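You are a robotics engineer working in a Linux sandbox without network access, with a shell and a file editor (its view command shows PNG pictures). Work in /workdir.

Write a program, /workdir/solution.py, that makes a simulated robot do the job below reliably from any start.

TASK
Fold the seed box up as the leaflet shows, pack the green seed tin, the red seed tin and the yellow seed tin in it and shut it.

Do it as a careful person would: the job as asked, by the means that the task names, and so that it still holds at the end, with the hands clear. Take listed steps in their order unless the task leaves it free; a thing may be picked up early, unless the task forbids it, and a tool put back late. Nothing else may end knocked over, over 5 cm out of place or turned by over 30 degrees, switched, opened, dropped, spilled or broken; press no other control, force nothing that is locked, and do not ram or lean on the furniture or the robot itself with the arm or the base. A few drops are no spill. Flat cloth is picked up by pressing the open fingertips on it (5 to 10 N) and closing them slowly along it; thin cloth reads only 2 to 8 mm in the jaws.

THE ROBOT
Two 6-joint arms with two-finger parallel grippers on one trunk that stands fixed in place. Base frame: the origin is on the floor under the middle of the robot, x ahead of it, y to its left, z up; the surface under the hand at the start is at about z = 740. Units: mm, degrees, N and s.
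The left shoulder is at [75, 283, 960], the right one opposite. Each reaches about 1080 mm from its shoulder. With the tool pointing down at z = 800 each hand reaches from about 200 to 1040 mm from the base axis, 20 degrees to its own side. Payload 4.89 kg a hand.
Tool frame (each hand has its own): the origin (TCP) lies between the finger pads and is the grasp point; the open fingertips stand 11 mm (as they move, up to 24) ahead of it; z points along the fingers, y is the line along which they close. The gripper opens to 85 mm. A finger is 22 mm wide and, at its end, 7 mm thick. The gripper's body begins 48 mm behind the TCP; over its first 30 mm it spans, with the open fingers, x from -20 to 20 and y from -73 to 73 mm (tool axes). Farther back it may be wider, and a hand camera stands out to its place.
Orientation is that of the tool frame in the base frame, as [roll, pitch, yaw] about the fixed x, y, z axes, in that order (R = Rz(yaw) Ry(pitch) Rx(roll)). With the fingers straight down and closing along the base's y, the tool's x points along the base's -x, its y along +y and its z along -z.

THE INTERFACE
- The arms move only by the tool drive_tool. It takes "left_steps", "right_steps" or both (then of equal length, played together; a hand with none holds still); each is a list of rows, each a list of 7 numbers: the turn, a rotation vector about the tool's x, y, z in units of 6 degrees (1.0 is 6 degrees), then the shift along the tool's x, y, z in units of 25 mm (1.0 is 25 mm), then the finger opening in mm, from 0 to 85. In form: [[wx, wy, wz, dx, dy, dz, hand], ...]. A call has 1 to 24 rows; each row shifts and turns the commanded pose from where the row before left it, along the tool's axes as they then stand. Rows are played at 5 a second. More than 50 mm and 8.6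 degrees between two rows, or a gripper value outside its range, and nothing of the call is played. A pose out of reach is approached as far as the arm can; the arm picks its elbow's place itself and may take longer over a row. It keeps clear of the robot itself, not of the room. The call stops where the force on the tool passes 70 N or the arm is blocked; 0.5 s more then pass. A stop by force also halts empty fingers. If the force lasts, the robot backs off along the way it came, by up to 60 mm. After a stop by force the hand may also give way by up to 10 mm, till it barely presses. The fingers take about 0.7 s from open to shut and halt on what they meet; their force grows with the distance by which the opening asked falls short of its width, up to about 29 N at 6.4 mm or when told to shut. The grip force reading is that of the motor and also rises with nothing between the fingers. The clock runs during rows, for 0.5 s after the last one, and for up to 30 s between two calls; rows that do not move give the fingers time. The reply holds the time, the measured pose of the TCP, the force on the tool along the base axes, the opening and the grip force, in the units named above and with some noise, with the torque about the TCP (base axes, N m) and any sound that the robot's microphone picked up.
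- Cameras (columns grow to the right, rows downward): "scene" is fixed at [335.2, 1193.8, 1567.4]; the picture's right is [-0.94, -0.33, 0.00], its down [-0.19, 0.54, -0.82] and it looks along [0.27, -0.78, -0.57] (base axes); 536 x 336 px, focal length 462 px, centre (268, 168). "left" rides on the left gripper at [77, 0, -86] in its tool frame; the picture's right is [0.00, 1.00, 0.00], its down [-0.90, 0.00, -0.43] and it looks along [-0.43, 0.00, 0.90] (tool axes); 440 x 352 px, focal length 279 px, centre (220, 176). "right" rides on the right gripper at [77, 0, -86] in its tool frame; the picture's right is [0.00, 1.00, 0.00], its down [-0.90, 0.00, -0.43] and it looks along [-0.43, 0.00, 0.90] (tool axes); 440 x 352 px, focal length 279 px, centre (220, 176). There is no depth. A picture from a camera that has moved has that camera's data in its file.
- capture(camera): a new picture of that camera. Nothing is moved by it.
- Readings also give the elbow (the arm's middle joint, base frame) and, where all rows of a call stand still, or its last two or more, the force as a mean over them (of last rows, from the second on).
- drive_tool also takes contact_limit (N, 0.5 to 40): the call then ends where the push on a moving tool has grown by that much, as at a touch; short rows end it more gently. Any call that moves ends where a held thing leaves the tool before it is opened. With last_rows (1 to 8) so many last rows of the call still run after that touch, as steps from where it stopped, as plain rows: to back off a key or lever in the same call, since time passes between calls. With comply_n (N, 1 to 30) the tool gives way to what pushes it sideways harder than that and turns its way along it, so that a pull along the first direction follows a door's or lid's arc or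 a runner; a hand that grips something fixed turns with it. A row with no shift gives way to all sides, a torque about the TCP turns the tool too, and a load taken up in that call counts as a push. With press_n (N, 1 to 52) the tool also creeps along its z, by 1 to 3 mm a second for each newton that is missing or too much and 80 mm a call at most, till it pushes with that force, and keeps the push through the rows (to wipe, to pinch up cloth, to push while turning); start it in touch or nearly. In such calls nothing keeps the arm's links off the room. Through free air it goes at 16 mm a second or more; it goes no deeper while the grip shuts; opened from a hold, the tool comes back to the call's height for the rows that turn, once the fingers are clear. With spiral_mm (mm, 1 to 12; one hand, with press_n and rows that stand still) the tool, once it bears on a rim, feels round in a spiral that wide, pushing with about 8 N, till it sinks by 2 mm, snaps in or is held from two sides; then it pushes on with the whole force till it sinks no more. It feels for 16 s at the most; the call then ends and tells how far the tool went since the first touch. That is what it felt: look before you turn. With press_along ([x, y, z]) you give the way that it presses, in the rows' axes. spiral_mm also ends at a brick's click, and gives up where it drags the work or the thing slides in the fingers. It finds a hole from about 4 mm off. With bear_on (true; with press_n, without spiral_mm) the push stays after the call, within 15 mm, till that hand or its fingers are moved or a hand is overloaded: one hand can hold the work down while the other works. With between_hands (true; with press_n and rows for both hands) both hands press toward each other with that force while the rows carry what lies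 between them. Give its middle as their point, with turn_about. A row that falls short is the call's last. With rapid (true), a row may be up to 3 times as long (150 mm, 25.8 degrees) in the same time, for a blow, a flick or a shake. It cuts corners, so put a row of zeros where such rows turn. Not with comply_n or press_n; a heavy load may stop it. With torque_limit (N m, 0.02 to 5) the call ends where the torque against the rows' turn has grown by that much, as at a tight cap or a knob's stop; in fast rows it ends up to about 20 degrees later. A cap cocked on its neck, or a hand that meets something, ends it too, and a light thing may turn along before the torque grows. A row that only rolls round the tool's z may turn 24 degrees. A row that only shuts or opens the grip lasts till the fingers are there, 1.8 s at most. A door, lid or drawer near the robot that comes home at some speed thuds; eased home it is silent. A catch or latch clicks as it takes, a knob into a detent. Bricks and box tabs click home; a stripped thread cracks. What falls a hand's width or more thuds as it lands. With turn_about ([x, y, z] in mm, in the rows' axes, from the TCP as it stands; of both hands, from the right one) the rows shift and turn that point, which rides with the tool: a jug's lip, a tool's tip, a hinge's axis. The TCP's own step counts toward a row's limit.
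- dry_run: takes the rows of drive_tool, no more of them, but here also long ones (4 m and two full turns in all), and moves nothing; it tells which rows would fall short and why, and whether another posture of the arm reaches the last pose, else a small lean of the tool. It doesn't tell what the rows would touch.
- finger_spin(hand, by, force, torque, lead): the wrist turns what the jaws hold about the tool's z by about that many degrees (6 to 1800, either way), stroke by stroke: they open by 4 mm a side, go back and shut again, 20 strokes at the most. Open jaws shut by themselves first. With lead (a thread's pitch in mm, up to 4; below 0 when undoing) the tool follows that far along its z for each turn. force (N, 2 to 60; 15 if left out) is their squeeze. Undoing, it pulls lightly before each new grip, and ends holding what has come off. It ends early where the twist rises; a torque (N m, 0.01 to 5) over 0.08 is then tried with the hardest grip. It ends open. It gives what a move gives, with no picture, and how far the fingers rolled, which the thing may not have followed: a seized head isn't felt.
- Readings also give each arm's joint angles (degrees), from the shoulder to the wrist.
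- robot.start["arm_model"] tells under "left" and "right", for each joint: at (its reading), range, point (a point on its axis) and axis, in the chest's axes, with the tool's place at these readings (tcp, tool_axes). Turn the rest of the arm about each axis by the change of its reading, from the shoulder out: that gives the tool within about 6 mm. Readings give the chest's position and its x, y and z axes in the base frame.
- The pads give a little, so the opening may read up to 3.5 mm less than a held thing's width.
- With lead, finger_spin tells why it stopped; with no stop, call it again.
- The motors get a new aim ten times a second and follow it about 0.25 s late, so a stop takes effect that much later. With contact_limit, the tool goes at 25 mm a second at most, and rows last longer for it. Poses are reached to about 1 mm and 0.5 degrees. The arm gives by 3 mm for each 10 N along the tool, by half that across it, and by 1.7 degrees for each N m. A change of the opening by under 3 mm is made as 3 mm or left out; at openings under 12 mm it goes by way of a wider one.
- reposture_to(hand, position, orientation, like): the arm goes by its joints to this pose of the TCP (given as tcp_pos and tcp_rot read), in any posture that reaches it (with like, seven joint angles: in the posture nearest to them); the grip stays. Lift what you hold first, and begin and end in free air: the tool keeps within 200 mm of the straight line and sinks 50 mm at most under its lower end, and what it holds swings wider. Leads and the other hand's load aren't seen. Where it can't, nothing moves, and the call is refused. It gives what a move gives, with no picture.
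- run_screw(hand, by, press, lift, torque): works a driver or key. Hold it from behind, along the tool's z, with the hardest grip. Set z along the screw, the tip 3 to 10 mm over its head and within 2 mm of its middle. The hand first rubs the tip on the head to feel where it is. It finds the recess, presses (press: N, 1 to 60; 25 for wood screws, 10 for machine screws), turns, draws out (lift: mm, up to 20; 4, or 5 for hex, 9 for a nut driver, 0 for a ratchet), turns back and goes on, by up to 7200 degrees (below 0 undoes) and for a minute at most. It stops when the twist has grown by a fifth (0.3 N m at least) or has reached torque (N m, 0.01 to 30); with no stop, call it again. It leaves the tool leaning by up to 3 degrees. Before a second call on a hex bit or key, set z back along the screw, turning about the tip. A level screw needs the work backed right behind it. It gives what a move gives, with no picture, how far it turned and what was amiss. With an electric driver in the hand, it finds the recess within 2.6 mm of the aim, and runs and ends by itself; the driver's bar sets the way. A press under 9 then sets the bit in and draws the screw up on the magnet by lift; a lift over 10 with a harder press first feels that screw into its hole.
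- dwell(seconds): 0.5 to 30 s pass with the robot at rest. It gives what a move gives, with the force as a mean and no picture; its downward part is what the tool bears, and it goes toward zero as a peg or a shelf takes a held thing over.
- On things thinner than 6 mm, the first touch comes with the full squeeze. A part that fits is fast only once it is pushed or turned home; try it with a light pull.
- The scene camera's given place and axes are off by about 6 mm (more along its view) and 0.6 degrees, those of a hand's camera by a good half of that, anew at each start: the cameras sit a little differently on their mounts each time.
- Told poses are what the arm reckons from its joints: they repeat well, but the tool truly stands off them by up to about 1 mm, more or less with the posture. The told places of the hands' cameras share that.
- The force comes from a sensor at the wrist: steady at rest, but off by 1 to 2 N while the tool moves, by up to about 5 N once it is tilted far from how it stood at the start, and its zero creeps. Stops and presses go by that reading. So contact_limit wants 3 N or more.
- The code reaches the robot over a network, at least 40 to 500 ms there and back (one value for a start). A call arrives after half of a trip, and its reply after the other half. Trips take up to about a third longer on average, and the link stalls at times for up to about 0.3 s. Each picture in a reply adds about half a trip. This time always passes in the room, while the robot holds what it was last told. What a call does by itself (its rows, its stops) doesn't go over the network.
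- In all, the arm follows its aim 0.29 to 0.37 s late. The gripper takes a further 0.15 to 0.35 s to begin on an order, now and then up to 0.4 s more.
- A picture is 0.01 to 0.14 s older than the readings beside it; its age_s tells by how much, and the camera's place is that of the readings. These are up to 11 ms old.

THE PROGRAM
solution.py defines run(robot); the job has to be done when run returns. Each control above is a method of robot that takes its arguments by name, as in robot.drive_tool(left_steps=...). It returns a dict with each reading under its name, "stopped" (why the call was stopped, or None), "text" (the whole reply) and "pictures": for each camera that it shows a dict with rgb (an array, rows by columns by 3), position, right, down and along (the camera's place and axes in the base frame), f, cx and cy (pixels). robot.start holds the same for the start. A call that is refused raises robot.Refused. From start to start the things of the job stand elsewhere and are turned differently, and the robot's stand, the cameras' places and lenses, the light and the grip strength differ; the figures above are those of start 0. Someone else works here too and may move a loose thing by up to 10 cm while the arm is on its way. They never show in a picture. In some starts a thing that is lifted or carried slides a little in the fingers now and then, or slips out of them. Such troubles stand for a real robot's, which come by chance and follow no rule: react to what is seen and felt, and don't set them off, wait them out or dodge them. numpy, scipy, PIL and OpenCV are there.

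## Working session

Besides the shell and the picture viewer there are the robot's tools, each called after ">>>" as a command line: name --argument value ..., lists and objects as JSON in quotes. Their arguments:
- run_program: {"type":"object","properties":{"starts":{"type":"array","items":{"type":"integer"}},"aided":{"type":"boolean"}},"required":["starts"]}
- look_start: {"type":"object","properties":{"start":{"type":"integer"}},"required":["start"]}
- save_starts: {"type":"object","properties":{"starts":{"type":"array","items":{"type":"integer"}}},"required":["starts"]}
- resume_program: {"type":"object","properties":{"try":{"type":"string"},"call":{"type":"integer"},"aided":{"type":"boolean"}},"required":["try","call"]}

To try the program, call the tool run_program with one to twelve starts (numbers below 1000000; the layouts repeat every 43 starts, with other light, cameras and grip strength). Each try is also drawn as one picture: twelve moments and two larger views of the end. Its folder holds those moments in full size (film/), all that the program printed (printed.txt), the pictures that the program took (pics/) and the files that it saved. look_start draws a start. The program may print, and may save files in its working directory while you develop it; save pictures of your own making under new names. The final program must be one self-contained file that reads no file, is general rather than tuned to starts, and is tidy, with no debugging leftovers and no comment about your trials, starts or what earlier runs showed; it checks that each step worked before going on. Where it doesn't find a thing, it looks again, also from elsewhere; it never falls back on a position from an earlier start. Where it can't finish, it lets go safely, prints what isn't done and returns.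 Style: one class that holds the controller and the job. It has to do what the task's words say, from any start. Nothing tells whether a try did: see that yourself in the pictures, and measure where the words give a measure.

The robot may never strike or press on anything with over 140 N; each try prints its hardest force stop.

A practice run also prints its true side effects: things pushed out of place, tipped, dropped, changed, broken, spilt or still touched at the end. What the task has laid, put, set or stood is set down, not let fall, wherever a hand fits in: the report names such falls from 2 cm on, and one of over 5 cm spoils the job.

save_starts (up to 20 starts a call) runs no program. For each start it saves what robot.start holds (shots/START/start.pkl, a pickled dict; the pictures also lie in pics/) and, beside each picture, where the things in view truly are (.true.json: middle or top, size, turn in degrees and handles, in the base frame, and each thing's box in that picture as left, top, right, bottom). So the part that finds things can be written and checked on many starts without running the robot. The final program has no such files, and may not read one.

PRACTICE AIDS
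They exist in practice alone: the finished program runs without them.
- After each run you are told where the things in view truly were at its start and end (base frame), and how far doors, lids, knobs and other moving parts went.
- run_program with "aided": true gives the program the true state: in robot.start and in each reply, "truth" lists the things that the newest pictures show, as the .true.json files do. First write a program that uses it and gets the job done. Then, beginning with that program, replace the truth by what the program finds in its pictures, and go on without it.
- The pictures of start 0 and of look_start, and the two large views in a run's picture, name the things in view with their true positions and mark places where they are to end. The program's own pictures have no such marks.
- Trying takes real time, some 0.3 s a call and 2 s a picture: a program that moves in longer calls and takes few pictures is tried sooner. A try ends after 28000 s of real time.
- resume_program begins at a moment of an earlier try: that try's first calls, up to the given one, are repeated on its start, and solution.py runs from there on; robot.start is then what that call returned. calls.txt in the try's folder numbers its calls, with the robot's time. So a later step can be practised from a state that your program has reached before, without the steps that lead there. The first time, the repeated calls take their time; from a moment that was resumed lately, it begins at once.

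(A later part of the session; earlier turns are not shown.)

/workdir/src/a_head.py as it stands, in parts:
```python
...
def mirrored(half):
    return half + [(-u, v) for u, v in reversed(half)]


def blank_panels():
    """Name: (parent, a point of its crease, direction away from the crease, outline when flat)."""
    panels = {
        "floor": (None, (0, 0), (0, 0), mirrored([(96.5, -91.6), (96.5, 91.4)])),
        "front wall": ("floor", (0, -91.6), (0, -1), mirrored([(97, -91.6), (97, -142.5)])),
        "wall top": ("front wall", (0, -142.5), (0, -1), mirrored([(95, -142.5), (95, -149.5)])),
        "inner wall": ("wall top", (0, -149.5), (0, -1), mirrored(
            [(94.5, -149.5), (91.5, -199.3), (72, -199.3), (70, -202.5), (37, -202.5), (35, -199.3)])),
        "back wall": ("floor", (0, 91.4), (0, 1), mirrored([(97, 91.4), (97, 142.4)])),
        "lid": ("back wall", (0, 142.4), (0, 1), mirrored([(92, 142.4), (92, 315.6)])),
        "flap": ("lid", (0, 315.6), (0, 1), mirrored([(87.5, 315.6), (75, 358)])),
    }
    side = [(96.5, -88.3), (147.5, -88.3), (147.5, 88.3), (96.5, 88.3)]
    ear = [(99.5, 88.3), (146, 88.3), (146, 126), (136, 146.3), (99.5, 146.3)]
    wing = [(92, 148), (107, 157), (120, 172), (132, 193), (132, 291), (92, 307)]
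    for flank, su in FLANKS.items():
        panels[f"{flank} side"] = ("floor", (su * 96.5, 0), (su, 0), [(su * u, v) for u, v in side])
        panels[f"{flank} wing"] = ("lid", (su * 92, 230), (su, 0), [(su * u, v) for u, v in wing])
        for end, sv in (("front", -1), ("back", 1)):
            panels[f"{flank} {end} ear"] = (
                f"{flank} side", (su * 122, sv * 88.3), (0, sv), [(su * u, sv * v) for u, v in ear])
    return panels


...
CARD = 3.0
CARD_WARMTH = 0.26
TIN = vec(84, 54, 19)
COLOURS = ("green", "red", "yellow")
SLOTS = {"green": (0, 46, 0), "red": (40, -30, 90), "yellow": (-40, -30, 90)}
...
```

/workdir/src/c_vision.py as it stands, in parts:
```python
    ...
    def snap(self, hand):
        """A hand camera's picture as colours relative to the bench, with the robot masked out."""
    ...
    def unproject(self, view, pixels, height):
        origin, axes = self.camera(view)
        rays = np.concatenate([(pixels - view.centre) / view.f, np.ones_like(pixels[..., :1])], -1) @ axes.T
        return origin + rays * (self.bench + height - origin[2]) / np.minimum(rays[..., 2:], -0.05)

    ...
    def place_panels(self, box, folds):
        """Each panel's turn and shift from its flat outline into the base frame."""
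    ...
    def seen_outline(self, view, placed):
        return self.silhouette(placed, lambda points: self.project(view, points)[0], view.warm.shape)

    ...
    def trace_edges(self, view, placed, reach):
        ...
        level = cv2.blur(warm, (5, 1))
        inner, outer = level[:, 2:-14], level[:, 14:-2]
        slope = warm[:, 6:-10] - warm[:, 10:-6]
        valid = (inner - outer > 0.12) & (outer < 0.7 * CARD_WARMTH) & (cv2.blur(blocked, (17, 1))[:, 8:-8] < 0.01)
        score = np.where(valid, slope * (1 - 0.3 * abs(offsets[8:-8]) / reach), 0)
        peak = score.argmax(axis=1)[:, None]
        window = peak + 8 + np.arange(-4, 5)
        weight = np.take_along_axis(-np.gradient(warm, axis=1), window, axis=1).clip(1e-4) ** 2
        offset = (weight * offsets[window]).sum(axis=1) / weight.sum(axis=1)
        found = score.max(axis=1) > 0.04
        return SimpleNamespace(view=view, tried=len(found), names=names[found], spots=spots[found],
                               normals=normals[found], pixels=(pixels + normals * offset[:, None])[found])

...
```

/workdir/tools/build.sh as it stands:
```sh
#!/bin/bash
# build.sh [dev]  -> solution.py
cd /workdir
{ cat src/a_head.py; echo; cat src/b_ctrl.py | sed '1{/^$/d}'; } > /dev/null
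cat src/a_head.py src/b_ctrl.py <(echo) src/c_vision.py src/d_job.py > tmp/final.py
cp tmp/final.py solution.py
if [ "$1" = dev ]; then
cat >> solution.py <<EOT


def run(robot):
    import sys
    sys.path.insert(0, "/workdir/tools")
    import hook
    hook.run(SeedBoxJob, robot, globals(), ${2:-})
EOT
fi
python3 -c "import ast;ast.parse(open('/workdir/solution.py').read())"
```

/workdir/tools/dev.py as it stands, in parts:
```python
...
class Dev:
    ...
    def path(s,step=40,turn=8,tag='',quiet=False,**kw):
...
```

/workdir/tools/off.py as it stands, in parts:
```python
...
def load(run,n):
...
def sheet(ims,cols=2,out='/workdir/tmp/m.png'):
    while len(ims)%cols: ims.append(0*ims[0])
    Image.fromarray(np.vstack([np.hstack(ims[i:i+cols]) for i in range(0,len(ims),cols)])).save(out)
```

```bash
cd /workdir; python3 - <<'EOF'
s=open('src/a_head.py').read()
s=s.replace("[(94.5, -149.5), (91.5, -199.3), (72, -199.3), (70, -202.5), (37, -202.5), (35, -199.3)]","[(95, -149.5), (92.3, -200.2), (72, -200.2), (70, -203.2), (37, -203.2), (35, -200.2)]")
s=s.replace("mirrored([(92, 142.4), (92, 315.6)])","mirrored([(93.5, 142.4), (93.5, 315.6)])")
s=s.replace("mirrored([(87.5, 315.6), (75, 358)])","mirrored([(88.5, 315.6), (76.3, 359.6)])")
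s=s.replace("side = [(96.5, -88.3), (147.5, -88.3), (147.5, 88.3), (96.5, 88.3)]","side = [(96.5, -88.3), (149, -88.3), (149, 88.3), (96.5, 88.3)]")
s=s.replace("ear = [(99.5, 88.3), (146, 88.3), (146, 126), (136, 146.3), (99.5, 146.3)]","ear = [(99.5, 88.3), (147.2, 88.3), (147.2, 127.6), (136.5, 149.3), (99.5, 149.5)]")
s=s.replace("wing = [(92, 148), (107, 157), (120, 172), (132, 193), (132, 291), (92, 307)]","wing = [(92, 146), (108.9, 154.8), (122.1, 170.5), (136, 195.2), (136, 293.6), (92, 311)]")
open('src/a_head.py','w').write(s)
s=open('src/c_vision.py').read()
s=s.replace("offset = (weight * offsets[window]).sum(axis=1) / weight.sum(axis=1)","offset = (weight * offsets[window]).sum(axis=1) / weight.sum(axis=1) + EDGE_BLEED")
open('src/c_vision.py','w').write(s)
s=open('src/a_head.py').read()
s=s.replace("CARD_WARMTH = 0.26\n","CARD_WARMTH = 0.26\nEDGE_BLEED = 0.5\n")
open('src/a_head.py','w').write(s)
EOF
tools/build.sh; cat > tmp/c4.py <<'EOF'
import sys; sys.path.insert(0,"/workdir/tools")
from off import *
lay=json.load(open('/workdir/tmp/lay.json'))
ims=[]
for n in range(20):
    st=pickle.load(open(f'/workdir/shots/{n}/start.pkl','rb'))
    class R: start=st; capture=staticmethod(lambda camera:st)
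    j=Job(R); L=lay[str(n)]; j.bench_front,j.bench_end=L['front'],L['end']; j.box=np.array(L['box'])
    v=j.snap('left'); l=v.light
    rough=np.sqrt(cv2.blur((l-cv2.blur(l,(9,9)))**2,(7,7)))
    m=cv2.erode(j.seen_outline(v,j.place_panels(j.box,j.folds)),np.ones((11,11)))>0
    r,c=np.indices(l.shape); g=j.unproject(v,np.dstack([c,r]).astype(float),0)
    offb=(g[...,0]<j.bench_front-15)&v.clear&~m
    q=lambda a,p:np.percentile(a,p).round(3).tolist() if a.size else None
    print(n,'card',q(rough[m&v.clear],[50,90]),'ground',q(rough[offb],[10,25,50]),offb.sum(),'gwarm',q(v.warm[offb],[10,50,90]))
j,v=load('030_start18',102); print(j.folds)
for n in (76,78,93,102):
    j,v=load('030_start18',n); l=v.light; rough=np.sqrt(cv2.blur((l-cv2.blur(l,(9,9)))**2,(7,7)))
    ims+=[v.rgb,np.dstack([np.clip(rough/0.06*255,0,255).astype(np.uint8)]*3)]
sheet(ims,4)
EOF
python3 tmp/c4.py
```

```text
0 card [0.007, 0.026] ground [0.041, 0.059, 0.076] 25960 gwarm [0.312, 0.379, 0.437]
1 card [0.009, 0.025] ground None 0 gwarm None
2 card [0.014, 0.031] ground [0.051, 0.077, 0.101] 29540 gwarm [0.315, 0.401, 0.478]
3 card [0.012, 0.033] ground [0.052, 0.075, 0.098] 24167 gwarm [0.313, 0.39, 0.454]
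4 card [0.01, 0.028] ground [0.048, 0.075, 0.099] 30800 gwarm [0.308, 0.392, 0.46]
5 card [0.01, 0.027] ground [0.038, 0.063, 0.087] 65526 gwarm [0.287, 0.375, 0.459]
6 card [0.009, 0.023] ground [0.038, 0.055, 0.073] 28660 gwarm [0.285, 0.369, 0.43]
7 card [0.013, 0.027] ground [0.045, 0.068, 0.09] 24144 gwarm [0.305, 0.374, 0.434]
8 card [0.011, 0.028] ground [0.051, 0.072, 0.098] 13984 gwarm [0.325, 0.411, 0.483]
9 card [0.01, 0.032] ground [0.051, 0.078, 0.101] 28820 gwarm [0.313, 0.392, 0.46]
10 card [0.011, 0.026] ground [0.037, 0.052, 0.068] 29783 gwarm [0.331, 0.4, 0.46]
11 card [0.008, 0.024] ground [0.044, 0.065, 0.087] 26336 gwarm [0.304, 0.376, 0.438]
12 card [0.014, 0.036] ground [0.052, 0.077, 0.1] 50432 gwarm [0.307, 0.388, 0.464]
13 card [0.011, 0.033] ground None 0 gwarm None
14 card [0.007, 0.021] ground [0.042, 0.06, 0.078] 3080 gwarm [0.299, 0.368, 0.422]
15 card [0.009, 0.022] ground None 0 gwarm None
16 card [0.011, 0.03] ground [0.053, 0.082, 0.107] 24610 gwarm [0.297, 0.384, 0.458]
17 card [0.012, 0.024] ground None 0 gwarm None
18 card [0.011, 0.034] ground [0.038, 0.056, 0.075] 71879 gwarm [0.31, 0.392, 0.47]
19 card [0.014, 0.026] ground None 0 gwarm None
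{'floor': 0.0, 'front wall': 0.0, 'wall top': 0.0, 'inner wall': 0.0, 'back wall': 0.0, 'lid': 0.0, 'flap': 0.0, 'near side': np.float64(76.90630599626843), 'near wing': 0.0, 'near front ear': 0.0, 'near back ear': 0.0, 'far side': 80, 'far wing': 0.0, 'far front ear': 0.0, 'far back ear': 0.0}
```

View /workdir/tmp/m.png

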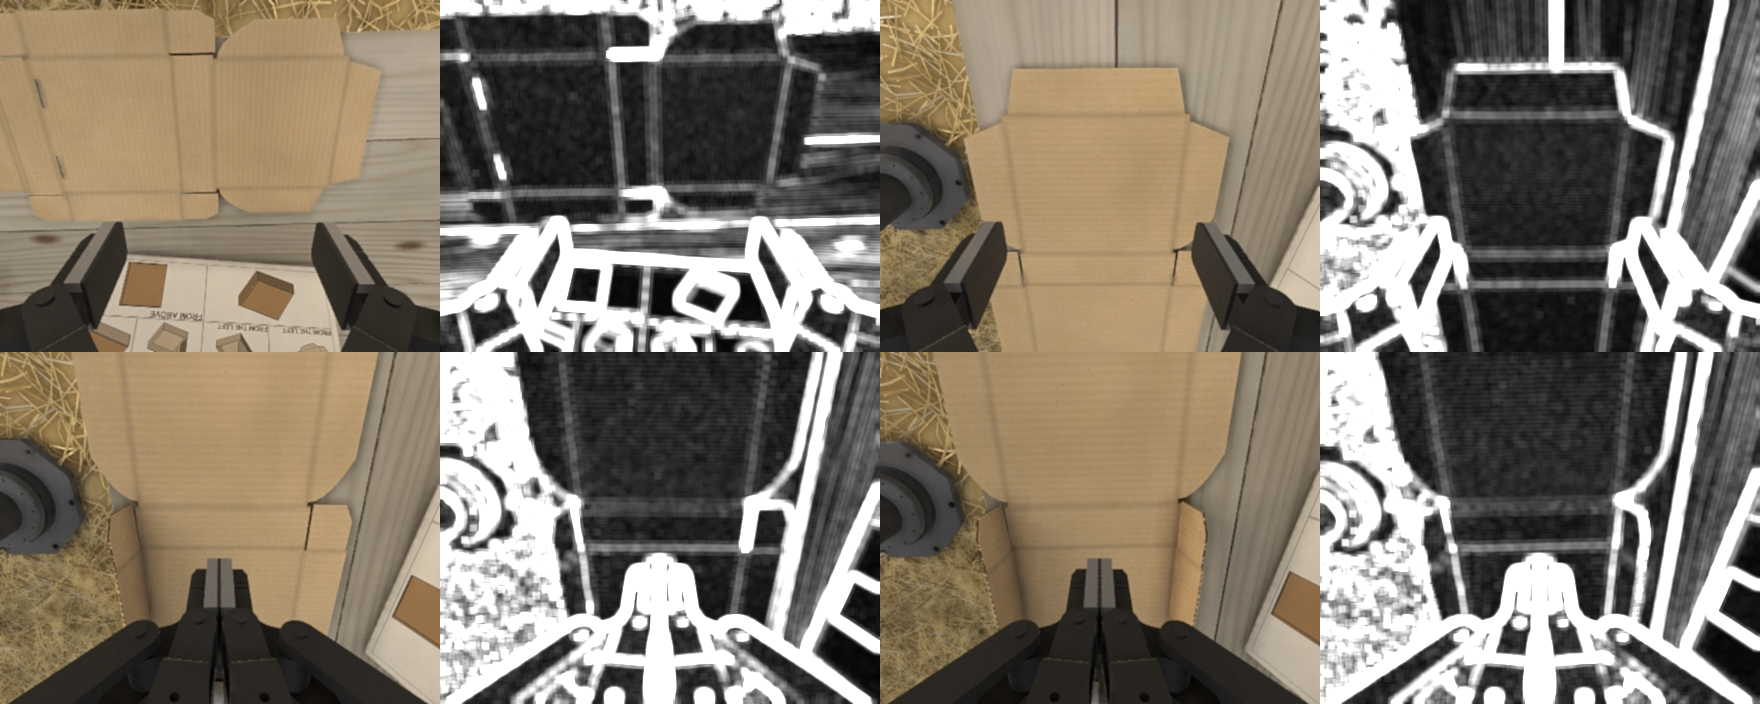

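```bash
cd /workdir; grep -n -i "tin" exp/e13.py exp/e14.py | cut -c1-220 | head -20; grep -h "press<bear_down press=12" runs/030_*/log.txt | cut -c1-75 | awk '{print $6}' | tr '\n' ' '; grep -h -i "left the tool" -B3 -A3 runs/019_start10/printed.txt | cut -c1-200
```

```text
(0.5,0.1,1.3) (-1.0,0.7,1.3) (-0.9,0.3,1.4) (-1.5,-0.4,1.4) (-0.6,0.6,1.5) (-0.5,-0.2,1.5) (-0.8,-0.6,1.6) (-0.6,0.5,1.7) (-1.3,0.7,1.0) (-1.5,0.8,1.5) (-0.9,0.2,1.5) (-0.8,0.2,1.4) (-0.1,-0.2,1.5) (-1.0,0.2,1.4) (-0.7,0.6,1.4) (-0.5,0.2,1.2) (-0.5,0.5,1.4) (-0.8,-0.3,2.8) (-0.5,0.7,2.8) (-0.9,0.7,2.6)  306.9 at |l F[0.9 0.8 0. ] |r tip[ 149.8 -153.8   12.6] err[-0.4 -0.9  1.3] F[-0.7  0.8  0.1] w80.0 [715.0, 15.0, 741.0] 1.0 t0 BW=9.6 LLW=92.0 L=46.0 LF=93.0
 309.1 grip |l F[1.  0.9 0.2] |r tip[ 150.  -153.8    5.4] err[-0.3 -0.9  1.4] F[-0.5  0.6  0.5] w54.1 [715.0, 15.0, 741.0] 1.0 t0 BW=9.6 LLW=92.0 L=46.0 LF=93.0
 311.8 over |l F[1.6 0.5 1.1] |r tip[ 82.6 -75.6  87.3] err[0. 0. 0.] F[-0.2 -0.5  0.7] w0.0 [715.0, 15.0, 741.0] 1.0 t0 BW=9.6 LLW=92.0 L=45.9 LF=93.0
   >> ['stopped in row 10 (right hand): the held thing left the tool; the commanded pose is now th']
 319.0 down |l F[1.7 0.5 1.1] |r tip[ 37.8 -24.2   1.9] err[-0.2 -0.1  0.7] F[ 1.1 -1.7  2.8] w0.0 [715.0, 15.0, 741.0] 1.0 t0 BW=9.6 LLW=92.0 L=45.9 LF=93.0
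 322.1 off |l F[1.6 0.1 0.5] |r tip[ 37.6 -24.   96.7] err[-0.4  0.1 -0.4] F[-0.3 -0.2 -0.8] w63.4 [717.0, 15.0, 741.0] 1.0 t0 BW=9.3 LLW=92.0 L=44.8 LF=93.0
22.23518848700178
```

```bash
cd /workdir; cat runs/019_start10/solution.py | cut -c1-200; cut -c1-170 runs/019_start10/printed.txt | head -14
```

```text
import sys; sys.path.insert(0,'/workdir/tools')
from prims import *
import model
H=A(0,91.4,1.5)
def run(robot):
    d=P(robot); W=d.W; d.frame(716,15,0); d.sync()
    d.watch=('LLW','RLW','LF','L','BW')
    d.path(left=W([0,296,60],rz(-90)@D)) if 0 else None
    R=rz(-90)@D; c=A(0,315.6,1.5); e=A(0,1,0); r=32; cp=(-11,0)
    pt=lambda a:c+e*(r*cos(a)+1.5*sin(a))+Z*(r*sin(a)-1.5*cos(a))
    d.path(left=[d.C(pt(a),R,cp) for a in np.linspace(75,165,8)])
    d.path(left=[d.C(pt(165),R,cp)]*8,press_n=15,along=[0,0,-1],bear_on=True,tag='flat'); d.dwell(8); d.resync('left')
    d.path(left=[d.C(pt(a),R,cp) for a in np.linspace(165,80,5)[1:]]+[d.C(pt(80)+e*15+Z*50,R,cp)],tag='off'); d.aim['left']=d.pose('left')
    d.release('right',100)
    d.hold('right',0,30,rx(22)@D,30); d.sync()
    g=A(0,312.5,14)
    d.path(left=[W(g+Z*60,D,40),W(g,rx(10)@D,40)])
    d.path(left=[W(g,rx(10)@D,0)]*5,tag='pinch')
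    d.path(left=[W(H+rx(a)@(g-H),rx(10+a*.9)@D,0) for a in np.linspace(0,55,12)[1:]],tag='lift')
    d.path(left=[W(H+rx(a)@(g-H),rx(10+a*.9)@D,0) for a in np.linspace(55,25,4)[1:]],tag='lower')
    a=25; R=rx(10+a*.9)@D; p=H+rx(a)@(g-H)
    d.path(left=[W(p,R,40)]*3+[W(p-R[:,2]*55,R,40)],tag='let go')
    R=rx(-45)@D; pt=lambda a,r:H+r*A(0,cos(a),sin(a))
    d.path(left=[W([0,360,130],rx(-20)@D),W([0,350,25],R)],tag='behind'); d.cap('left')
    for seg in (((5,195),(20,195),(35,195)),((50,190),(65,180)),((80,170),(90,160)),((98,160),)):
        d.path(left=[W(pt(*x),R) for x in seg],step=12,tag='raise')
    d.dwell(5); d.cap('scene')
    d.path(left=[W(pt(a,r),R) for a,r in ((80,170),(60,190),(40,210),(25,240))],step=25,tag='back')
    d.release('right',120); d.cap('right'); d.sync()
    B=lambda x,y,z:d.B.T@(A(x,y,740+z)-d.o)
    R=rz(20)@ry(-20)@D
    d.path(right=[W(B(945,-106,110),R),W(B(945,-106,24),R)])
    d.path(right=[W(B(945,-106,22),R)]*5,press_n=8,along=[0,0,-1],tag='on tin')
    t=d.tip('right')
    d.path(right=W(t+A(-80,-30,0),R),step=10,press_n=8,along=[0,0,-1],tag='drag'); d.release('right',130); d.cap('right')
    print(d.tins)
    far=min(d.tins,key=lambda x:np.hypot(x['centre'][0]-865,x['centre'][1]+136))
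    tins=[(604,-266,28),(*far['centre'][:2],far['yaw']),(936,-251,124)]
    for (x,y,yaw),(u,v,t) in zip(tins,((0,50,0),(38,-24,90),(-38,-24,90))):
        yaw=(yaw-t+90)%180-90+t
        R=d.B.T@rz(yaw)@D; p=B(x,y,0); w=54
        C=lambda p,R,g=0:W(p,R,w)[:2]+(g,)
        print(model.arm('right',*C(p+Z*100,R)[:2])['margin'])
        d.path(right=[C(p+Z*90,R,80),C(p+Z*30,R,80),C(p+Z*4,R,80)],tag='at')
        r=d.path(right=[C(p+Z*4,R)]*5,tag='grip')
        R2=rz(t)@D
        d.path(right=[C(p+Z*90,R),C([u,v,90],R2),C([u,v,14],R2)],tag='over')
        d.path(right=C([u,v,5],R2),step=4,contact_limit=4,tag='down')
        p,R=d.aim['right']
        d.path(right=[(p,R,63)]*4+[(p+Z*90,R,63)],tag='off')
    d.cap('right')
 223.0  |l tip[  0.1 296.6  11.4] err[0.1 0.5 0.2] F[-0.5  1.1  3. ] w0.0 |r F[-5.8 -3.8 44.6] [716.0, 15.0, 742.0] 0.0 t0 BW=-0.2 LLW=92.0 L=0.2 LF=162.1 RLW=103.0
 225.3 flat |l tip[  0.2 296.    5.1] err[0. 0. 0.] F[-3.  -0.9 14.4] w0.0 |r F[-4.6 -3.5 44.2] [716.0, 15.0, 742.0] 0.0 t0 BW=-0.2 LLW=92.0 L=0.2 LF=172.0 RLW=103.0
 235.9 off |l tip[ -1.  348.9  80.8] err[-1.   0.1 -2. ] F[ 0.4  1.3 -0.5] w0.0 |r F[-5.4 -3.7 44.5] [716.0, 15.0, 742.0] 0.0 t0 BW=-0.2 LLW=92.0 L=0.2 LF=103.4 RLW=103.0
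 241.4 hold |l F[-1.2  1.8  0.1] |r tip[-1.  29.9  1.9] err[0. 0. 0.] F[-10.9  -2.5  30.7] w0.0 [714.0, 14.0, 741.0] 1.0 t0 BW=0.1 LLW=92.0 L=-0.1 LF=103.4 RLW=103.0
 245.0  |l tip[  0.5 312.3  13. ] err[ 0.5 -0.1 -1. ] F[-0.2  0.8 -0.2] w40.0 |r F[-7.6 -1.4 28.7] [714.0, 14.0, 741.0] 1.0 t0 BW=0.1 LLW=92.0 L=-0.1 LF=103.4 RLW=103.0
 246.8 pinch |l tip[  0.  314.2  13.3] err[-0.1  1.6 -0.6] F[-0.7  4.9 -0.3] w2.9 |r F[-7.9 -1.5 30. ] [714.0, 14.0, 741.0] 1.0 t0 BW=0.1 LLW=92.0 L=-0.1 LF=100.7 RLW=103
 249.8 lift |l tip[  0.6 208.7 184.7] err[ 0.7  0.8 -4.4] F[ -1.8  -6.9 -19.2] w7.7 |r F[-2.9  8.7 38.4] [716.0, 17.0, 743.0] 1.0 t1 BW=11.4 LLW=92.0 L=52.9 LF=72.1 RLW=1
   >> ['the right wrist leant on something, up to 27 N']
 251.8 lower |l tip[  0.6 286.5 105.2] err[ 0.4 -0.2 -1. ] F[-2.1 -0.4  0. ] w3.2 |r F[-2.8  2.7 29.5] [716.0, 17.0, 741.0] 1.0 t0 BW=2.7 LLW=92.0 L=29.2 LF=90.8 RLW=102.
   >> ['the left wrist leant on something, up to 27 N']
 253.5 let go |l tip[  0.3 256.8 151.7] err[ 0.2 -0.2 -0.9] F[-1.   1.1 -0.7] w40.0 |r F[-2.2  4.  29.2] [716.0, 17.0, 741.0] 1.0 t0 BW=0.1 LLW=92.0 L=17.0 LF=90.9 RLW=10
 257.4 behind |l tip[ -0.5 350.4  24.7] err[-0.6  0.4 -0.3] F[ 2.   0.7 -0.2] w0.0 |r F[-1.8  3.2 29.5] [716.0, 17.0, 741.0] 1.0 t0 BW=0.1 LLW=92.0 L=17.0 LF=90.9 RLW=102
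       ([716.0, 17.0, 741.0], 1.0, 0) BW=0 LBE=70 LLW=92 LS=89 L=17 LF=91 RLW=103
 261.5 raise |l tip[ -0.  251.7 113.4] err[-0.   0.5  0. ] F[ 1.2  1.4 -0.9] w0.0 |r F[-2.2  1.5 29.7] [716.0, 16.0, 741.0] 1.0 t0 BW=9.3 LLW=92.0 L=40.2 LF=93.0 RLW=102.
```

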